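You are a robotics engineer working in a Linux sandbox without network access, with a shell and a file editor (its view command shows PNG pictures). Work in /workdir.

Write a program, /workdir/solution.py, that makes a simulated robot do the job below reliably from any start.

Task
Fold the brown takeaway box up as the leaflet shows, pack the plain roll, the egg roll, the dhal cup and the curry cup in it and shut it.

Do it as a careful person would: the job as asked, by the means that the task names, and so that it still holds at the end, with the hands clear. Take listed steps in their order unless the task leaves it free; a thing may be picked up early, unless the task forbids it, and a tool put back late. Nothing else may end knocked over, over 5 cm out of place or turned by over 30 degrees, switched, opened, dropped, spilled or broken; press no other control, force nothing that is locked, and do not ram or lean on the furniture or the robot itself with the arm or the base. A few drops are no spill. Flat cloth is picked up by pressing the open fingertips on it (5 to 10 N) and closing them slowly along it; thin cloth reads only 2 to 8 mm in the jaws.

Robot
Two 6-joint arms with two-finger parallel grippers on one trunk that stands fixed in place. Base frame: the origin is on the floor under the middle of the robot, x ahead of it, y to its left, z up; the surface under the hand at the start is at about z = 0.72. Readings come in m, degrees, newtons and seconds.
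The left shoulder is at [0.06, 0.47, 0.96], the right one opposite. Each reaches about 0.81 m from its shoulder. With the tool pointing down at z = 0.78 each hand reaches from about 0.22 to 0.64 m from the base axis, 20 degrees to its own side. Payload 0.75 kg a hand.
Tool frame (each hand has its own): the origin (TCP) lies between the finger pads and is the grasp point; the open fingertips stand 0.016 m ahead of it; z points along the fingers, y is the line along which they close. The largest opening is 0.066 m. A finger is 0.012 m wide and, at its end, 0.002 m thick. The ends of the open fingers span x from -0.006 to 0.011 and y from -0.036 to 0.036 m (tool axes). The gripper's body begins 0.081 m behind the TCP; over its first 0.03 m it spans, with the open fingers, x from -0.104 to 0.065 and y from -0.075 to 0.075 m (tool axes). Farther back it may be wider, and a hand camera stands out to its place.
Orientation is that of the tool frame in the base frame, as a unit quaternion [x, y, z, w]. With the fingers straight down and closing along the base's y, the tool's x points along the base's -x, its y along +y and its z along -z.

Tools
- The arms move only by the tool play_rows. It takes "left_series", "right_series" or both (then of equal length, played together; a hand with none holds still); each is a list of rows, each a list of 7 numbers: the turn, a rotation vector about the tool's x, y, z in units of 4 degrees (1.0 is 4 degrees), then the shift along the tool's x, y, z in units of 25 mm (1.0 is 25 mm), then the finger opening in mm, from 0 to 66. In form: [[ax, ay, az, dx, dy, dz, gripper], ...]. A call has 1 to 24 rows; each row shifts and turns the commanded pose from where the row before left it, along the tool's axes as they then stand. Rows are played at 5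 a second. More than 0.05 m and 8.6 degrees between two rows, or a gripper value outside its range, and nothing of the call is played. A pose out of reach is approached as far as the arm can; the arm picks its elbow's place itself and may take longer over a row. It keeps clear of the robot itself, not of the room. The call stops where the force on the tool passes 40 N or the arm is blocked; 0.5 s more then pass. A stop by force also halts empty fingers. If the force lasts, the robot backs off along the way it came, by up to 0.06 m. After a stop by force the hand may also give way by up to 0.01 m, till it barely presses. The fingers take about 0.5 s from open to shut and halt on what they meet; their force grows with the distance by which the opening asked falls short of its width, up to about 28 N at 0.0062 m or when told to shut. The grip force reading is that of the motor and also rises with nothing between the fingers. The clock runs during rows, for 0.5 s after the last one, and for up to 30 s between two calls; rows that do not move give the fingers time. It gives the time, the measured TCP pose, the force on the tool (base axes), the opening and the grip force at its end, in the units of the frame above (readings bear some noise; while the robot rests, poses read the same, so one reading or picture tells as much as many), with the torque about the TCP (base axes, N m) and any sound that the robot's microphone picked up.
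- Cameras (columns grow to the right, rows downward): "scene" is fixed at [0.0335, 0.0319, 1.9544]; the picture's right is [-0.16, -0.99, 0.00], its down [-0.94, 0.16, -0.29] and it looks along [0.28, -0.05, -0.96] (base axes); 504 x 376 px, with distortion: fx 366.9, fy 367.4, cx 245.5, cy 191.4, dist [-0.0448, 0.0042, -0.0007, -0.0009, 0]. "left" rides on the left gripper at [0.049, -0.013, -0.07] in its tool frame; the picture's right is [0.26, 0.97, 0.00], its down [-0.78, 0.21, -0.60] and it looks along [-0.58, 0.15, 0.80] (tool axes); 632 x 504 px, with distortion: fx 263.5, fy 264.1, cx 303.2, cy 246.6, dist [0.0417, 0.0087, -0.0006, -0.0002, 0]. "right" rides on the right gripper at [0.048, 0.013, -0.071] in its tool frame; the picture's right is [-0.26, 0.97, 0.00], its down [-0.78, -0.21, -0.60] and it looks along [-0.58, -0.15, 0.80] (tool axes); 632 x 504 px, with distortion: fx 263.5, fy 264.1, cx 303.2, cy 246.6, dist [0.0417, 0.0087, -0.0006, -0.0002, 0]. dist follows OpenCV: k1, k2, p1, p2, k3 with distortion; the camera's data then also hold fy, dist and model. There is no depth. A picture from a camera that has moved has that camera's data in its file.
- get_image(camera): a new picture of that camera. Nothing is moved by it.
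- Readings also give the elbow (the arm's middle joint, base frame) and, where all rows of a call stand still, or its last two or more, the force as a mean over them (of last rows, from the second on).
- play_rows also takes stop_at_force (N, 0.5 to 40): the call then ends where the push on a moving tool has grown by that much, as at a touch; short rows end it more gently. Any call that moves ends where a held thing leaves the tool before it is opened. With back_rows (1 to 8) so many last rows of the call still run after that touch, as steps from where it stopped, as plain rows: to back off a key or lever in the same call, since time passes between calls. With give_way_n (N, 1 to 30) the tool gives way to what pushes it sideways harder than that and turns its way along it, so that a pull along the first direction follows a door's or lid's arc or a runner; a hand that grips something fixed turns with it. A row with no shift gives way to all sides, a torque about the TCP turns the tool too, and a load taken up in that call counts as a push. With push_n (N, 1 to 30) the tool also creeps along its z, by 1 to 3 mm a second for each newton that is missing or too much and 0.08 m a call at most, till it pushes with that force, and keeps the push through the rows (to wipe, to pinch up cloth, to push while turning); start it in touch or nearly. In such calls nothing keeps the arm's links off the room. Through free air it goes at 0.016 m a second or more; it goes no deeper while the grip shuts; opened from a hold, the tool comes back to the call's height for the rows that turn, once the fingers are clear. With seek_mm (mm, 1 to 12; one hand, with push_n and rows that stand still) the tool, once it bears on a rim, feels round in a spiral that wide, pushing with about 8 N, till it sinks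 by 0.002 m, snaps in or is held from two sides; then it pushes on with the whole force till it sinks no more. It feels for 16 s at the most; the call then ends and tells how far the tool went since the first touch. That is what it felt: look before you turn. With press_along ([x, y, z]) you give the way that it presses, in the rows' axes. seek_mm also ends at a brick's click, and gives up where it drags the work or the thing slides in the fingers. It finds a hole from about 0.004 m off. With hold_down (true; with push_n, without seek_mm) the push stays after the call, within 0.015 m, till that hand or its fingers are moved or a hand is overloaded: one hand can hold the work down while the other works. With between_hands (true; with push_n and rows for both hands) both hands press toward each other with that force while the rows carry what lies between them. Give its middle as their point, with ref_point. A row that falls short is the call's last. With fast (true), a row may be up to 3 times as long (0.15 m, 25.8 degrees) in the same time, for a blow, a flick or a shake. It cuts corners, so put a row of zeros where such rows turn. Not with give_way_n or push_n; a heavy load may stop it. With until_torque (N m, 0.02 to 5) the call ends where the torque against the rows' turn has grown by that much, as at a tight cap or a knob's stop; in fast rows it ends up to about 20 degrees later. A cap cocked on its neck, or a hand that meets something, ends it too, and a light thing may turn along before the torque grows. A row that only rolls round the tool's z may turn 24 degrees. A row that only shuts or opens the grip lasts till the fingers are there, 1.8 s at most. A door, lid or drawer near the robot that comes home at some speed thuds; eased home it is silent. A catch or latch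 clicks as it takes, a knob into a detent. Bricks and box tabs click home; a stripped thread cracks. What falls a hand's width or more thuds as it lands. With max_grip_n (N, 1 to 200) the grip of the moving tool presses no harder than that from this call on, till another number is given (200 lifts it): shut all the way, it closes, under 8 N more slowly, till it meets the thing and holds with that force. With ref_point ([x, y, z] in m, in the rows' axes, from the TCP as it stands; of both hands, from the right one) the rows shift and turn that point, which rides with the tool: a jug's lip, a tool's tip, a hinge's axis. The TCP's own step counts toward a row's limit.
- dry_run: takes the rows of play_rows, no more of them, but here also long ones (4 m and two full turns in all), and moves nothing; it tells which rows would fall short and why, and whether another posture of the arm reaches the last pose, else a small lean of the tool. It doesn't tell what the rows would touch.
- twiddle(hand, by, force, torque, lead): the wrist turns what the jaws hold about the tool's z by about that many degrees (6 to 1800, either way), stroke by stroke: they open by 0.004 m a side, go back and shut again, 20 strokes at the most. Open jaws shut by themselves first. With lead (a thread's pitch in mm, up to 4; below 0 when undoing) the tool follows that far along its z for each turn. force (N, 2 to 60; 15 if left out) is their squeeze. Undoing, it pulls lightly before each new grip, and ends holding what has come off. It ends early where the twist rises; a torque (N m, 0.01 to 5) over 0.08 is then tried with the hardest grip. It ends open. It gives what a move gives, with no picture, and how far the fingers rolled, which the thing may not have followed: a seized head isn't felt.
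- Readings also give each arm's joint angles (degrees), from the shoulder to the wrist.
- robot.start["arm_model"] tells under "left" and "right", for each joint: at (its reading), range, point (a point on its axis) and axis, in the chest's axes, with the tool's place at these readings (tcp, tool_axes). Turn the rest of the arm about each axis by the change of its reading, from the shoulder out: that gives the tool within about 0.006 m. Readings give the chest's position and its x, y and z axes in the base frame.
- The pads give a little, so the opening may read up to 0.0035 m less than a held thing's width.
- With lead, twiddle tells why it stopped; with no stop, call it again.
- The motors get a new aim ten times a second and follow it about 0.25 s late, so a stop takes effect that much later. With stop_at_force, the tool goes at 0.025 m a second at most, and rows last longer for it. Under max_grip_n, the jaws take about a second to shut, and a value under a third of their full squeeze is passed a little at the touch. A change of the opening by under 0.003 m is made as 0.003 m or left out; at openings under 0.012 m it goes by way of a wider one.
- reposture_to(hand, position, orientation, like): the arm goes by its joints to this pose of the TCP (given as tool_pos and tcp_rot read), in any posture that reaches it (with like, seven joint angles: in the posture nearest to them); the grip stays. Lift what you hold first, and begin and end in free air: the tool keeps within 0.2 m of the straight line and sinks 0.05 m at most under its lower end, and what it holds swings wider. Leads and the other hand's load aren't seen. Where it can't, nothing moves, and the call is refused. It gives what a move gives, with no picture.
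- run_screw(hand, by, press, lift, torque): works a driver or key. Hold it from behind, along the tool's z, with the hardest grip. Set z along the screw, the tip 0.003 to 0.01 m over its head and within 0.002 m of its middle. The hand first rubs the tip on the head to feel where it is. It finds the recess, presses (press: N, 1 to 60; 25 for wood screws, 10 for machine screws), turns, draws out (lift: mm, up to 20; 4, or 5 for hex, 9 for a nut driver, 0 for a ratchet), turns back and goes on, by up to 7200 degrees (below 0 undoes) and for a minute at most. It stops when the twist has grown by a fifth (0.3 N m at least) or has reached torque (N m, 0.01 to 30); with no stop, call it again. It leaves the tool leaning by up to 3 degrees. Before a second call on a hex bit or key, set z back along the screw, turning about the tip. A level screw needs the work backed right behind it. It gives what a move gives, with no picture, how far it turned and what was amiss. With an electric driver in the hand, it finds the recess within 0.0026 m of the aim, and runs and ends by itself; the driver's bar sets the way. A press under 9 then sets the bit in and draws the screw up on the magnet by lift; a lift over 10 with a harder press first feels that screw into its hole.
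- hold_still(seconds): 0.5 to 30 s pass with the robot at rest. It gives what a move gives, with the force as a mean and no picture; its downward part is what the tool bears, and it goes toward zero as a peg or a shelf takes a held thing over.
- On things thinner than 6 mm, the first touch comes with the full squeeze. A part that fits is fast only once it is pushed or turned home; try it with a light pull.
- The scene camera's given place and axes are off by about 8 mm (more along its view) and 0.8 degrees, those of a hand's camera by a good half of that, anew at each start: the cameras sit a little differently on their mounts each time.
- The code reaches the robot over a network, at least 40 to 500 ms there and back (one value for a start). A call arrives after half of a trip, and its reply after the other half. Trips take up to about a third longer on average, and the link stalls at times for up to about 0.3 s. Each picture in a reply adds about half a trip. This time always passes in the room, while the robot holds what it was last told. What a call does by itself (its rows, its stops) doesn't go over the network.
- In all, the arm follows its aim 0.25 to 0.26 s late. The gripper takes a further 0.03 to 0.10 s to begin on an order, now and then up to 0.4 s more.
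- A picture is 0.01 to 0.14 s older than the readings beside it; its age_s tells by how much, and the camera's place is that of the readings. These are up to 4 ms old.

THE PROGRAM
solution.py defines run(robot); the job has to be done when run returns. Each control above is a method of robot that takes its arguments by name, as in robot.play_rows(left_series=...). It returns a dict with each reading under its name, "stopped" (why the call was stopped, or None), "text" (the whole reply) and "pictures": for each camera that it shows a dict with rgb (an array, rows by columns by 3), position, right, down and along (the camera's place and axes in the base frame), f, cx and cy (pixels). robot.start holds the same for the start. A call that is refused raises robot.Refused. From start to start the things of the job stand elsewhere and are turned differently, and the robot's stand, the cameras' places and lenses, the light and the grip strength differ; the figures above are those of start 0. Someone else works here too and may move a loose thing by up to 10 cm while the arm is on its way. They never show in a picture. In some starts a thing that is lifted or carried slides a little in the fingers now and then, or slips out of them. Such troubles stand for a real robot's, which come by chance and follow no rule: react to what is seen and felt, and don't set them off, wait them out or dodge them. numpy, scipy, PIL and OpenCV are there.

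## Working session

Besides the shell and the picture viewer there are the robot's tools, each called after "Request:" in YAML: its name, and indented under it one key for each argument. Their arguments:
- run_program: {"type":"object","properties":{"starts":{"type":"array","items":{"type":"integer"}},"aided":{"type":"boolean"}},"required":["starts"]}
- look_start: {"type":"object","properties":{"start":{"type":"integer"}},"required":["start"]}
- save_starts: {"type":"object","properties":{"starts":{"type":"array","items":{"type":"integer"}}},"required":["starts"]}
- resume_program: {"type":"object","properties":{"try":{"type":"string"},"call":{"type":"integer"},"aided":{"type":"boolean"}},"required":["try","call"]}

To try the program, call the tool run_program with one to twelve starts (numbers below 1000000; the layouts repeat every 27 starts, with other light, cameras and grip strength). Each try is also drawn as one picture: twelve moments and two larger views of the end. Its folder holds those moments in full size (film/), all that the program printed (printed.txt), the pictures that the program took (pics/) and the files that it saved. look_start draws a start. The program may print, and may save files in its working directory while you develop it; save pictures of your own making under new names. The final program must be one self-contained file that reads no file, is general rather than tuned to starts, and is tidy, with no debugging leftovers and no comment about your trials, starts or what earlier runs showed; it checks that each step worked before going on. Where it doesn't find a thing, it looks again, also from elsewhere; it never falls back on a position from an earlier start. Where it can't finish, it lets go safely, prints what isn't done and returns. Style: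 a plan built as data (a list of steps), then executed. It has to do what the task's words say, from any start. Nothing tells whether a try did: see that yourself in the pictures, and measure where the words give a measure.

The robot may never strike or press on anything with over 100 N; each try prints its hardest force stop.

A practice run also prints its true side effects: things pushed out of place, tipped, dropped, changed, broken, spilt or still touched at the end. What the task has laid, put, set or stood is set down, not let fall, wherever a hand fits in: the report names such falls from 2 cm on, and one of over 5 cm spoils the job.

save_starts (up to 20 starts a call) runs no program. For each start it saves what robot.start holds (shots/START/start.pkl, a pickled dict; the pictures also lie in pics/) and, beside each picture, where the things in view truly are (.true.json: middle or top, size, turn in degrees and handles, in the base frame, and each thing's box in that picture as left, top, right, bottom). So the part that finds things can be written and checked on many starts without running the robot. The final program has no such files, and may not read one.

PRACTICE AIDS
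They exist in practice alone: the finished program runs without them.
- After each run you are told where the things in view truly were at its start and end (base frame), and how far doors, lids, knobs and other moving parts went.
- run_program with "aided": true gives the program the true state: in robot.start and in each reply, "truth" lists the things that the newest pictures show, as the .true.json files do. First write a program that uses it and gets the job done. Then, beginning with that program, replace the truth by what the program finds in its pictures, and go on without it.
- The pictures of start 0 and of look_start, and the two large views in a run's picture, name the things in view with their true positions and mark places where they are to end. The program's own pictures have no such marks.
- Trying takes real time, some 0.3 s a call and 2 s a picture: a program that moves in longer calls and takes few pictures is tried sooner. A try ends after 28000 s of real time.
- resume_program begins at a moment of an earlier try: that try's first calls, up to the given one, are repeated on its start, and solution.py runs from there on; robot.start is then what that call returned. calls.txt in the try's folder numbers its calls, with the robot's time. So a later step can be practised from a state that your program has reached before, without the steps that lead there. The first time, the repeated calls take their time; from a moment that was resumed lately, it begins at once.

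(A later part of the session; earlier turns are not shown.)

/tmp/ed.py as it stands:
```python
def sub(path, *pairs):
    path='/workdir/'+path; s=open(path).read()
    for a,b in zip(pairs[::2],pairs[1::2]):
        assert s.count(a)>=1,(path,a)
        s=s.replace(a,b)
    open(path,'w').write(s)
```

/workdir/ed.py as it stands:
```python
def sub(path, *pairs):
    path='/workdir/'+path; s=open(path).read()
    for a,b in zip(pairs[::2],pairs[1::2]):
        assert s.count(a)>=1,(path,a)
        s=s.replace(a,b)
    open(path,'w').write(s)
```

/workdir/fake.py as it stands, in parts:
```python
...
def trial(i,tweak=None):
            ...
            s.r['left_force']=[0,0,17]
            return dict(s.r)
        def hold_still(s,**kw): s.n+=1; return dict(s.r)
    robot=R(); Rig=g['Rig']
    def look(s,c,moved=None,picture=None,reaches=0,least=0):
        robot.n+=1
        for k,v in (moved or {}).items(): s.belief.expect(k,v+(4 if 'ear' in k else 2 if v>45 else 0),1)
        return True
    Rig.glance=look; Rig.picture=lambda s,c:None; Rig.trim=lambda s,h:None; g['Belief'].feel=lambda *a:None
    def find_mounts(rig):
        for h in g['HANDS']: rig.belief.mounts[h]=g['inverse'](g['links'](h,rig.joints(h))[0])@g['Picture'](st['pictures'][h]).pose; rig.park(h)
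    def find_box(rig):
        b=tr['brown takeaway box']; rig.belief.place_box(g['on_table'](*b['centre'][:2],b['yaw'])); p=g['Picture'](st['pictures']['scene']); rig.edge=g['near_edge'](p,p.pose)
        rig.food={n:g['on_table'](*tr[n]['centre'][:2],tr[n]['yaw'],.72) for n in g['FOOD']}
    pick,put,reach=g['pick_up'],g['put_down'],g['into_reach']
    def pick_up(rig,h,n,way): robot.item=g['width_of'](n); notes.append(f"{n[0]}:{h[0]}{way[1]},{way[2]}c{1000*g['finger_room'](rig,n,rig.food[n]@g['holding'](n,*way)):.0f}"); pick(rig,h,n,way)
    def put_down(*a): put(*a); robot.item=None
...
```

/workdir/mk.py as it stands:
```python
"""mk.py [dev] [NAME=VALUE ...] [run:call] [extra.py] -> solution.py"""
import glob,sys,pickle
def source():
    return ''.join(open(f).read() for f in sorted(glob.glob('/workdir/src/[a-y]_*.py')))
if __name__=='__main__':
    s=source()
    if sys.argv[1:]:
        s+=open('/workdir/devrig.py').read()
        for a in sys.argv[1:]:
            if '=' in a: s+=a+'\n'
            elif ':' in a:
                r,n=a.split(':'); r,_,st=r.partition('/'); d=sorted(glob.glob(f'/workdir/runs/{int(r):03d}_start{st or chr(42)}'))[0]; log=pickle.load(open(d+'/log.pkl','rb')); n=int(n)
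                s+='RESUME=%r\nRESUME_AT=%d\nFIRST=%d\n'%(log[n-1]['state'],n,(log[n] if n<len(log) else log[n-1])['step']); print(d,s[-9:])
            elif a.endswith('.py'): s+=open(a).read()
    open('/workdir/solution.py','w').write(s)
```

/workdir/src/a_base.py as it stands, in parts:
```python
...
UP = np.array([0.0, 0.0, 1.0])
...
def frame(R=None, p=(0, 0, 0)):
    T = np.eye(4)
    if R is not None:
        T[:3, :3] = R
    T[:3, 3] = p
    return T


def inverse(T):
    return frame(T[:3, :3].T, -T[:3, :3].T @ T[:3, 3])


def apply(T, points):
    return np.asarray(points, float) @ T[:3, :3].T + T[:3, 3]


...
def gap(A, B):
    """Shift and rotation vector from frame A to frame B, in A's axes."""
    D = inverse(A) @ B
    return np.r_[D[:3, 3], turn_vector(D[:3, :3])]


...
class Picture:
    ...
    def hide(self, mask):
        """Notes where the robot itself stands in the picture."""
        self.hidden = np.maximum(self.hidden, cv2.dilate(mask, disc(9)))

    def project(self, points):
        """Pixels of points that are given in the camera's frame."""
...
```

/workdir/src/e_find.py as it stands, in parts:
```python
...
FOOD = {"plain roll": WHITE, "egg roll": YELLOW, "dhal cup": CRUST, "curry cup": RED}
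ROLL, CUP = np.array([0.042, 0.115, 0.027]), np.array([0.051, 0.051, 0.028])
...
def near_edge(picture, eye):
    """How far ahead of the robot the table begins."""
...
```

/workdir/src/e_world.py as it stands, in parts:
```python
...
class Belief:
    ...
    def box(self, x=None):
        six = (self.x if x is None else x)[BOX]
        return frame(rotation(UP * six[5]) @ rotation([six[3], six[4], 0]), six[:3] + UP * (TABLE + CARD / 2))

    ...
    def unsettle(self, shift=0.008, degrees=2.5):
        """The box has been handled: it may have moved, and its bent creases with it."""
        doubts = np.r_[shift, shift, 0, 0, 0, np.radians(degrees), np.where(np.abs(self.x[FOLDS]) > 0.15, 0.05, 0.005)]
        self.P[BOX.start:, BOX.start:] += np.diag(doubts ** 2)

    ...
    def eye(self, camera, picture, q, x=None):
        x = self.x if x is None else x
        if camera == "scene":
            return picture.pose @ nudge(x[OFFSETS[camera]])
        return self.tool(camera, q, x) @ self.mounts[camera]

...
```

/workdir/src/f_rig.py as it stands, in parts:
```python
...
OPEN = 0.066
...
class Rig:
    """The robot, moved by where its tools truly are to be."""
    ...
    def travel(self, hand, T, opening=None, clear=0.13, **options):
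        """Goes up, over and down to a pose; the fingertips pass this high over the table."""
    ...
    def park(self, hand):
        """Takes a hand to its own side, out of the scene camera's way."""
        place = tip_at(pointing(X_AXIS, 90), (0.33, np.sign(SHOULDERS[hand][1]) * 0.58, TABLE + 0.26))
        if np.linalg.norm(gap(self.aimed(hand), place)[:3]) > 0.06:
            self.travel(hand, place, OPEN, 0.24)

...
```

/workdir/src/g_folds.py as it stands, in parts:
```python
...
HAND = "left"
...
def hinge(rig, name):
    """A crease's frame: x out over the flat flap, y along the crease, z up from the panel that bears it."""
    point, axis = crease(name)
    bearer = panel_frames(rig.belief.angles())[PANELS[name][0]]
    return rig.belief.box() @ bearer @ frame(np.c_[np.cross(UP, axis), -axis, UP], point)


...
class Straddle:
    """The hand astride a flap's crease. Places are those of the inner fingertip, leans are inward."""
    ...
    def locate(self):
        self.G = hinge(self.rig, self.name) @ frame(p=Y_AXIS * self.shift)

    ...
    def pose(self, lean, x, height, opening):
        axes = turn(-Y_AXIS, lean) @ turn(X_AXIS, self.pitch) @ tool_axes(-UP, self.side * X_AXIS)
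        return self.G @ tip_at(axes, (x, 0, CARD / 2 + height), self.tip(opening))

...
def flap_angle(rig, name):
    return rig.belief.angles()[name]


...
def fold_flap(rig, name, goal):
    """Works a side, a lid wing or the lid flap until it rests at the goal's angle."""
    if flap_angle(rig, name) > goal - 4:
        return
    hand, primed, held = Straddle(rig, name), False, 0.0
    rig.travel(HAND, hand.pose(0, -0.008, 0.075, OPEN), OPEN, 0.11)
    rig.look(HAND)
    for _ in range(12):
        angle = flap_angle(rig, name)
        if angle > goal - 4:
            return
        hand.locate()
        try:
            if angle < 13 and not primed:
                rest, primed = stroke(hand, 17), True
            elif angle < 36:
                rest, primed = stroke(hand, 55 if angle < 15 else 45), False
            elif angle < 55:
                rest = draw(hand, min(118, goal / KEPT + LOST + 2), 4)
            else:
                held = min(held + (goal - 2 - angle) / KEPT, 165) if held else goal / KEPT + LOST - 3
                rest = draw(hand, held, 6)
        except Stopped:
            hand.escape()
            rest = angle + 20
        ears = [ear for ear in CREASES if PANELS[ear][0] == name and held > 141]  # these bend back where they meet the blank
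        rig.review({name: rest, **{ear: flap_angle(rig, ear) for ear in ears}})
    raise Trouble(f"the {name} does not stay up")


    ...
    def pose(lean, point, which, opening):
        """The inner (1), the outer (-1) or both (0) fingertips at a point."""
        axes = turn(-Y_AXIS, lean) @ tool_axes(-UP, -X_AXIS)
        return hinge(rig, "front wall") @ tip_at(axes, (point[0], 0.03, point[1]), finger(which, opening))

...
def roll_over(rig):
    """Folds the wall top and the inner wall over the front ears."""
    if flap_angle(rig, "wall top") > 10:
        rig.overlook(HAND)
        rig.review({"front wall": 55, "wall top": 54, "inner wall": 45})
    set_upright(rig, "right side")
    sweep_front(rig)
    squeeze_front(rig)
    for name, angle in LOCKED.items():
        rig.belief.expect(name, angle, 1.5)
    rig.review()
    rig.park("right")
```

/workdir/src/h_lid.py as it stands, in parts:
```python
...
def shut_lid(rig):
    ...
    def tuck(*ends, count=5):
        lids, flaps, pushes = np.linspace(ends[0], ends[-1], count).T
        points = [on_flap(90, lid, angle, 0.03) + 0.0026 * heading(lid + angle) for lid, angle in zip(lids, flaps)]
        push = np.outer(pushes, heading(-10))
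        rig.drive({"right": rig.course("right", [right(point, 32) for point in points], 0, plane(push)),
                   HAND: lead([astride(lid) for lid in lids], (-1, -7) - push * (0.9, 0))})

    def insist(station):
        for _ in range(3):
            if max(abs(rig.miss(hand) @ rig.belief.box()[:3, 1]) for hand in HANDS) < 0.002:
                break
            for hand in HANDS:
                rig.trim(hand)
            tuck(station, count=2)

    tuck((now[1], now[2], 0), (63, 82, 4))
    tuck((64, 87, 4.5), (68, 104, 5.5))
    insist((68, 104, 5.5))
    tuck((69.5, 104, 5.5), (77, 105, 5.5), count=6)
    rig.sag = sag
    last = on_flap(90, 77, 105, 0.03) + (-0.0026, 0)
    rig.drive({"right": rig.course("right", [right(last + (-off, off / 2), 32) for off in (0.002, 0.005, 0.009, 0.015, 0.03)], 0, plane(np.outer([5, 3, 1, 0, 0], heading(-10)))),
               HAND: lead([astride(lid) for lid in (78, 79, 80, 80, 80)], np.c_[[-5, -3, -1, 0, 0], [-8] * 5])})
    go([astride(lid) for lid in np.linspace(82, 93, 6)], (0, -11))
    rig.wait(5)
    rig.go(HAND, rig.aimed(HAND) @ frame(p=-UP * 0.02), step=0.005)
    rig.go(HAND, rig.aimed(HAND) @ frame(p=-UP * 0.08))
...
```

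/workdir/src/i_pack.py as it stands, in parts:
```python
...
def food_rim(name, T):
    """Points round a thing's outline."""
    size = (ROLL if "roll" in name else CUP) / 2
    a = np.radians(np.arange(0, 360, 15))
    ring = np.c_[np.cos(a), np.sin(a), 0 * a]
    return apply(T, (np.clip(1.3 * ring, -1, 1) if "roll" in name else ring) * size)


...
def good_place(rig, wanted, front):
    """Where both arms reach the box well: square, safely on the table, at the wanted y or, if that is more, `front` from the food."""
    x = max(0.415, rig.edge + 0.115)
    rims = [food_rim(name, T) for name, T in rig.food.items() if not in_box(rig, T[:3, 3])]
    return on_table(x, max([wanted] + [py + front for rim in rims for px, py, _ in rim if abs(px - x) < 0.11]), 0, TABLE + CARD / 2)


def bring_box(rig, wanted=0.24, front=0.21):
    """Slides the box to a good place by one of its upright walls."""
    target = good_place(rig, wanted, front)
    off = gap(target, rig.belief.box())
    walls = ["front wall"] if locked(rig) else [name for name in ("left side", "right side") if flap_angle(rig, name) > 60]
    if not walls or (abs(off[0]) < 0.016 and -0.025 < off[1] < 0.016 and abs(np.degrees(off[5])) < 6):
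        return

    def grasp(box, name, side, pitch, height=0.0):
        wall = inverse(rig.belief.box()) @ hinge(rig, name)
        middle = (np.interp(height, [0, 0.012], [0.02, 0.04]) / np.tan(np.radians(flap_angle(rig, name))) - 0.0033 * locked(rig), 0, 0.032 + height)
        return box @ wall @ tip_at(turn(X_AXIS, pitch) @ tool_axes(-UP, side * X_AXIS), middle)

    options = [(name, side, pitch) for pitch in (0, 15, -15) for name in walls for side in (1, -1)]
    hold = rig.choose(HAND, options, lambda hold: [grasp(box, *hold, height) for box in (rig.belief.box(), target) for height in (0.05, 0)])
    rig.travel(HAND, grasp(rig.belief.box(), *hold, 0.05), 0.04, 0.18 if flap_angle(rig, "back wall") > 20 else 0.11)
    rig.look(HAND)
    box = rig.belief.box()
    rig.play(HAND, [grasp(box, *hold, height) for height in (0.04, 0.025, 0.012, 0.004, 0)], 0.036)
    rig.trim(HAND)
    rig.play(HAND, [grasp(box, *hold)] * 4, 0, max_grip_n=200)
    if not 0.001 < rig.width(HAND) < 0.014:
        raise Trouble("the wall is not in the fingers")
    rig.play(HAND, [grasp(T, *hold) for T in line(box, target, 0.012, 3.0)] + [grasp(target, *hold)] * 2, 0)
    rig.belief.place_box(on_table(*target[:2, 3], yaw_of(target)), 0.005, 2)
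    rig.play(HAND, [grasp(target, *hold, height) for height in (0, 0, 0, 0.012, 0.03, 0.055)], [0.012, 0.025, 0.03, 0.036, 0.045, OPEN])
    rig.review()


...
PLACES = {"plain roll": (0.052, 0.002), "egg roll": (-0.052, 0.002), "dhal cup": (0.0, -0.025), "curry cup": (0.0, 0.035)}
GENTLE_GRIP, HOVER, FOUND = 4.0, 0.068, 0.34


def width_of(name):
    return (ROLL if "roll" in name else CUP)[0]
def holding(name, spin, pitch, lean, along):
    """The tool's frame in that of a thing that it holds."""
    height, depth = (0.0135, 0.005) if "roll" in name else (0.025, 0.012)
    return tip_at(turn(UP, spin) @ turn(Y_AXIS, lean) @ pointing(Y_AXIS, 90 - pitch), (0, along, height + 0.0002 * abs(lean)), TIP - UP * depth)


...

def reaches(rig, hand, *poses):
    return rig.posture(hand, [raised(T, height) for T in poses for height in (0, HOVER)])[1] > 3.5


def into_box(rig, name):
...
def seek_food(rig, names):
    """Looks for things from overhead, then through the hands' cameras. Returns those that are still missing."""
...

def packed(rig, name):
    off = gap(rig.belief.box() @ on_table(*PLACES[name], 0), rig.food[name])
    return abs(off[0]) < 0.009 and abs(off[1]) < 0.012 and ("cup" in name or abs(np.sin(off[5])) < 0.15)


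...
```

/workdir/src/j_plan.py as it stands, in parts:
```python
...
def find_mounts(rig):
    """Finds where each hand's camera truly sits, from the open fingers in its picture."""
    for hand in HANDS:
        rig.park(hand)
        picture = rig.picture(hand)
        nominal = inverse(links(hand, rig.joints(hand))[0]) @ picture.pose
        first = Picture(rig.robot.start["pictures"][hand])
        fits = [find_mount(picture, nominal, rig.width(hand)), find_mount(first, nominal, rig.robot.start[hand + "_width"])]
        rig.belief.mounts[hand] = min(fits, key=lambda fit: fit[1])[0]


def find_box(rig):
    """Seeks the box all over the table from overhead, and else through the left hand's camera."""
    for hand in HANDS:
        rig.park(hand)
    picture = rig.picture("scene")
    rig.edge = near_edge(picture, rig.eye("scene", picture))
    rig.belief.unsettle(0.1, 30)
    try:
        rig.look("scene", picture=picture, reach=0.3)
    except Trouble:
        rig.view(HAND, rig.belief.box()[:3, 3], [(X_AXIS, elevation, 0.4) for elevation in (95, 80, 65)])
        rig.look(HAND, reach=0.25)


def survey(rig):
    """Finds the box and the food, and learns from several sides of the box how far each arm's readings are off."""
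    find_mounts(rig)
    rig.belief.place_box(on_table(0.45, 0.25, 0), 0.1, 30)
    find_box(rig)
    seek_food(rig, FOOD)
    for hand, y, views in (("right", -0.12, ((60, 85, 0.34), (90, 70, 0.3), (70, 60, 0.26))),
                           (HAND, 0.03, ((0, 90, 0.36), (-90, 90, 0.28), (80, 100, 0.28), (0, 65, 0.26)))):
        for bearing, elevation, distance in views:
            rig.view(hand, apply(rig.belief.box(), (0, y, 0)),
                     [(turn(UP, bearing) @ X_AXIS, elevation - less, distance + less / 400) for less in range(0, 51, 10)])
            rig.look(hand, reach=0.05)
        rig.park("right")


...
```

View /workdir/v/a.png

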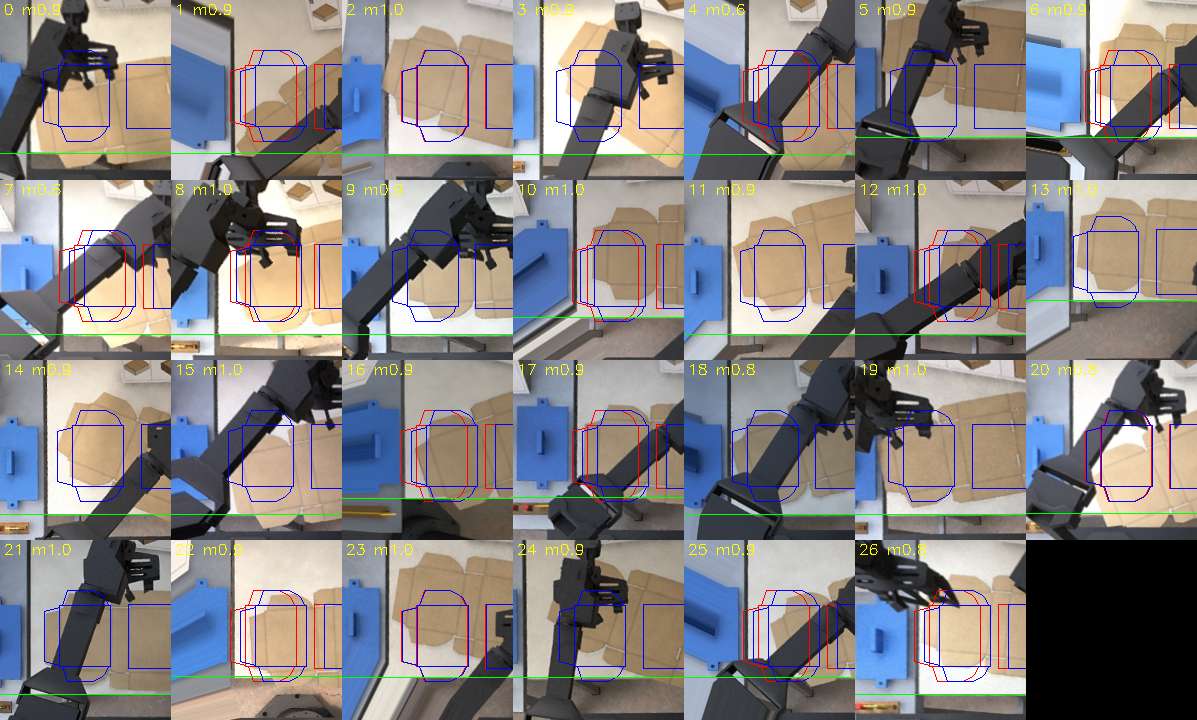

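```bash
cd /workdir; cat > a_.py <<'E'
from ed import sub
sub('src/j_plan.py','''    picture = rig.picture("scene")
    rig.edge = near_edge(picture, rig.eye("scene", picture))
    rig.belief.unsettle(0.1, 30)
    try:
        rig.look("scene", picture=picture, reach=0.3)
''','''    rig.belief.unsettle(0.1, 30)
    try:
        rig.look("scene", reach=0.3)
''','''    find_box(rig)
    seek_food(rig, FOOD)
    for hand, y''','''    find_box(rig)
    for hand, y''','''        rig.park("right")


def fold_first''','''        rig.park(hand)
    picture = rig.picture("scene")
    rig.edge = near_edge(picture, rig.eye("scene", picture))
    seek_food(rig, FOOD)


def fold_first''','Finds the box and the food, and learns from several sides of the box how far each arm\'s readings are off.','Finds the box, learns from several sides of it how far each arm\'s readings are off, and finds the food.')
sub('src/g_folds.py','''    if flap_angle(rig, name) > goal - 4:
        return
    hand, primed, held = Straddle(rig, name), False, 0.0
    rig.travel(HAND, hand.pose(0, -0.008, 0.075, OPEN), OPEN, 0.11)
    rig.look(HAND)
    for _ in range(12):
        angle = flap_angle(rig, name)
        if angle > goal - 4:
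            return
        hand.locate()
''','''    hand, primed, held = None, False, 0.0
    for _ in range(12):
        if flap_angle(rig, name) > goal - 4:
            return
        if hinge(rig, name)[0, 3] < rig.edge + 0.012:  # card that hangs over the table's edge can't be pressed on
            bring_box(rig, min(rig.belief.box()[1, 3], 0.24), slack=0)
            hand = None
        if hand is None:
            hand = Straddle(rig, name)
            rig.travel(HAND, hand.pose(0, -0.008, 0.075, OPEN), OPEN, 0.11)
            rig.look(HAND)
        angle = flap_angle(rig, name)
        hand.locate()
''')
sub('src/i_pack.py','def bring_box(rig, wanted=0.24, front=0.21):','def bring_box(rig, wanted=0.24, front=0.21, slack=1.0):',
'''    off = gap(target, rig.belief.box())
''','''    off = gap(target, rig.belief.box()) + (0, 0.0045, 0, 0, 0, 0)
''','''    if not walls or (abs(off[0]) < 0.016 and -0.025 < off[1] < 0.016 and abs(np.degrees(off[5])) < 6):''',
'''    if not walls or np.abs(off[[0, 1, 5]] / (0.016, 0.02, 0.1)).max() < slack:''','rig.edge + 0.115','rig.edge + 0.118',
'''def reaches(rig, hand, *poses):
    return rig.posture''','''def reaches(rig, hand, *poses):
    if min(apply(T, PALM)[:, 0].min() for T in poses) < STAND:
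        return False
    return rig.posture''','''GENTLE_GRIP, HOVER, FOUND = 4.0, 0.068, 0.34
''','''GENTLE_GRIP, HOVER, FOUND = 4.0, 0.068, 0.34
PALM = list(product((-0.104, 0.065), (-0.075, 0.075), [-0.081]))  # corners of the gripper's body
STAND = 0.19  # how far ahead the robot's own stand reaches
''','''            rig.look(HAND)
            put_down(rig, HAND''','''            rig.look(HAND, picture=picture_past(rig, name, way))
            put_down(rig, HAND''','''def packed(rig, name):''','''def picture_past(rig, name, way):
    """A picture of the left hand's camera in which the thing that it holds counts as hidden."""
    picture, T = rig.picture(HAND), inverse(holding(name, *way) @ rig.belief.mounts[HAND])
    rims = np.vstack([food_rim(name, T @ frame(p=UP * height)) for height in (0, CUP[2])])
    hull = cv2.convexHull(np.round(picture.project(rims)).astype(np.int32))
    picture.hide(cv2.fillConvexPoly(np.zeros(picture.grey.shape, np.uint8), hull, 1))
    return picture


def packed(rig, name):''')
sub('src/h_lid.py','''    tuck((now[1], now[2], 0), (63, 82, 4))
    tuck((64, 87, 4.5), (68, 104, 5.5))
    insist((68, 104, 5.5))
    tuck((69.5, 104, 5.5), (77, 105, 5.5), count=6)''','''    tuck((now[1], now[2], 0), (62, 84, 4))
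    tuck((62.5, 88, 4.5), (65, 104, 5.5))
    insist((65, 104, 5.5))
    tuck((66.5, 104, 5.5), (77, 105, 5.5), count=8)''')
sub('fake.py',"Rig.glance=look;","Rig.insist=lambda *a:True; g['picture_past']=lambda *a:None; g['near_edge']=lambda *a:(0.345 if i==13 else 0.295 if i in(5,6,10,16,17,22,23,24,25) else 0.245); Rig.eye=lambda *a:None; Rig.glance=look;",
"; p=g['Picture'](st['pictures']['scene']); rig.edge=g['near_edge'](p,p.pose)","")
E
python3 a_.py; nproc; (for k in 0 1 2 3; do python3 fake.py $(seq $k 4 26) > /tmp/f$k.txt 2>&1 & done; wait); cat /tmp/f?.txt | sort -n | cut -c1-330
```

```text
2
0 539 7s 2->0.41,0.29 12->0.41,0.21 14->0.41,0.29 p:l29,14c50 21 FAR0.00 p:l0,0c34 e:r8,0c22 e:l0,0c16 d:l0,0c50 c:l0,0c50 25->0.41,0.16 | tight 11l:7 21l:3 22l:4 22r:6
1 529 6s 2->0.41,0.24 12->0.41,0.20 p:r0,0c50 p:l0,0c28 e:r8,0c50 e:l0,0c28 d:l0,0c25 c:l-15,0c50 25->0.41,0.16 | tight 21r:5 21l:4 22l:4 22r:5 24l:4
2 533 6s 2->0.41,0.24 12->0.41,0.20 14->0.41,0.24 p:l22,-10c40 p:l0,0c50 e:r8,0c50 e:l0,0c5 d:l-8,0c23 c:l0,0c50 25->0.41,0.16 | tight 21l:4 22r:4 23l:5
3 527 6s 2->0.41,0.29 12->0.41,0.22 14->0.41,0.29 p:l15,0c16 e:r22,0c50 e:l0,0c20 d:l0,0c25 c:l0,0c50 25->0.41,0.16 | tight 11l:7 21l:4 22l:6 22r:6
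4 541 7s 2->0.41,0.24 12->0.41,0.20 p:r36,-14c50 p:l0,0c44 e:r0,0c50 e:l0,0c9 d:l-8,0c44 c:r0,0c50 c:l0,0c50 25->0.41,0.16 | tight 21r:4 23l:5 24l:6
5 535 7s 2->0.41,0.31 12->0.41,0.24 14->0.41,0.31 p:l0,0c20 e:l36,0c50 e:l0,0c47 d:l0,0c50 c:r-15,0c50 c:l0,0c50 25->0.41,0.16 | tight 1l:3 22l:4 23l:4 24r:4
6 552 7s 2->0.41,0.24 12->0.41,0.20 p:r36,10c30 p:l0,0c15 e:r0,0c35 e:l0,0c37 d:r0,0c50 d:l0,0c50 c:r0,0c50 c:l0,0c50 25->0.41,0.16 | tight 1l:7 21r:3 21l:5 22l:6 22r:6 24r:6
7 531 6s 2->0.41,0.24 12->0.41,0.20 p:r22,0c8 p:l0,0c35 e:r0,0c50 e:l0,0c11 d:l-15,0c22 c:l-8,0c50 25->0.41,0.16 | tight 21r:4 21l:7 22l:6 22r:6 23l:3 24l:4
8 529 7s 2->0.41,0.24 12->0.41,0.20 p:r15,0c19 p:l0,0c50 e:r0,0c50 e:l0,0c50 d:l8,0c42 c:l0,0c50 25->0.41,0.16 | tight 21r:4 21l:5 22l:4 22r:3 23l:3
9 537 7s 2->0.41,0.27 12->0.41,0.20 14->0.41,0.27 p:r22,0c50 p:l0,0c3 e:r0,0c50 e:l0,0c40 d:l0,0c50 c:l8,0c50 25->0.41,0.16 | tight 11l:7 22l:4 22r:6 24l:5
10 544 7s 2->0.41,0.24 12->0.41,0.20 p:r15,10c50 p:l0,0c35 e:r8,0c18 e:l0,0c20 d:l0,0c50 c:r0,0c50 c:l0,0c50 25->0.41,0.16 | tight 1l:6 21r:4 21l:4 22r:4
11 527 7s 2->0.41,0.25 12->0.41,0.20 14->0.41,0.25 p:r36,10c47 p:l0,0c22 e:l0,0c30 d:l8,0c37 c:l-15,0c50 25->0.41,0.16 | tight 21r:4 22l:6 23l:4 24l:5
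12 557 8s 2->0.41,0.24 12->0.41,0.20 p:r0,0c20 p:l0,0c50 e:r22,0c50 e:l0,0c50 d:r0,0c49 d:l0,0c50 c:r0,0c50 c:l0,0c50 25->0.41,0.16 | tight 21r:6 21l:6 22l:7 22r:4 23l:4 24l:4 24r:6
13 546 8s 2->0.46,0.28 12->0.46,0.20 14->0.46,0.28 p:l36,-10c50 p:l0,0c50 e:r36,-5c50 e:l0,0c50 d:l0,0c50 c:r0,0c50 c:l0,0c50 25->0.46,0.16 | tight 11l:7 13l:6 21l:5 22r:3 24l:5 24r:7
14 552 8s 2->0.41,0.25 12->0.41,0.20 14->0.41,0.25 p:l29,0c11 p:l0,0c50 e:r0,0c50 e:l0,0c49 d:l0,0c50 c:r36,0c50 c:l0,0c50 25->0.41,0.16 | tight 21l:5 22l:6 22r:6 23l:3 24r:4
15 536 7s 2->0.41,0.25 12->0.41,0.20 14->0.41,0.25 p:l36,0c40 p:l0,0c25 e:r0,0c20 e:l0,0c8 d:l0,0c30 c:l-8,0c50 25->0.41,0.16 | tight 21l:6 22r:4 24l:3
16 542 7s 2->0.41,0.24 12->0.41,0.20 p:r0,14c17 p:l0,0c35 e:r15,0c50 e:l0,0c24 d:l8,0c33 c:r0,0c50 c:l0,0c50 25->0.41,0.16 | tight 21r:4 22r:2
17 544 7s 2->0.41,0.24 12->0.41,0.20 p:r8,0c30 p:l0,0c50 e:r0,0c50 e:l0,0c42 d:l15,0c27 c:r0,0c50 c:l0,0c50 25->0.41,0.16 | tight 21r:4 22l:6 22r:5 23l:4 24l:5
18 527 6s 2->0.41,0.27 12->0.41,0.20 14->0.41,0.27 p:l15,-5c31 e:r-15,0c50 e:l0,0c11 d:l-8,0c50 c:l0,0c50 25->0.41,0.16 | tight 11l:7 21l:4 22l:5 22r:4 23l:4
19 523 7s 2->0.41,0.32 12->0.41,0.24 14->0.41,0.32 p:l0,0c50 e:l29,-10c50 e:l0,0c50 d:l0,0c50 c:l0,0c50 25->0.41,0.16 | tight 13r:7 22l:3 24l:7 25l:7
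20 536 6s 2->0.41,0.24 12->0.41,0.20 14->0.41,0.24 p:l15,-5c27 e:r15,0c50 e:l0,0c50 d:r0,0c50 d:l0,0c25 c:l0,0c50 25->0.41,0.16 | tight 21l:5 22l:5 22r:5 23l:7 23r:4
21 527 7s 12->0.41,0.21 14->0.41,0.28 p:l29,0c17 p:l0,0c50 e:r36,10c50 e:l0,0c50 d:l0,0c50 c:l8,0c50 25->0.41,0.16 | tight 11l:6 21l:7 22l:7 22r:4 24l:6
22 543 7s 2->0.41,0.24 12->0.41,0.20 p:r22,0c13 p:l0,0c35 e:r8,0c50 e:l0,0c15 d:l8,0c50 c:r0,0c50 c:l0,0c50 25->0.41,0.16 | tight 21r:5 21l:4 22r:6 23l:4 24l:6
23 550 8s 2->0.41,0.24 12->0.41,0.20 14->0.41,0.24 p:l36,-14c36 p:l0,0c33 e:r29,0c50 e:l0,0c34 d:l8,0c50 c:r0,0c50 c:l0,0c50 25->0.41,0.16 | tight 1l:7 21l:4 22l:4 22r:5 23l:5
24 520 4s 2->0.41,0.28 12->0.41,0.20 14->0.41,0.28 p:l-15,0c29 e:l22,0c50 e:l0,0c39 d:l0,0c14 c:l0,0c50 25->0.41,0.16 | tight 21l:5 22l:3
25 541 5s 2->0.41,0.24 12->0.41,0.20 p:r36,0c49 p:l0,0c35 e:r0,0c50 e:l0,0c13 d:l8,0c31 c:r0,0c50 c:l0,0c50 25->0.41,0.16 | tight 21r:5 21l:4 22l:6 22r:6 23l:3
26 541 5s 2->0.41,0.24 12->0.41,0.20 p:r22,0c21 p:l0,0c35 e:r8,0c50 e:l0,0c50 d:l8,0c28 c:r0,0c50 c:l0,0c50 25->0.41,0.16 | tight 21r:4 21l:7 22l:6 22r:3 23l:5 24l:4
```

```bash
cd /workdir; python3 mk.py dev TRIES=2
```

```text
(no output)
```

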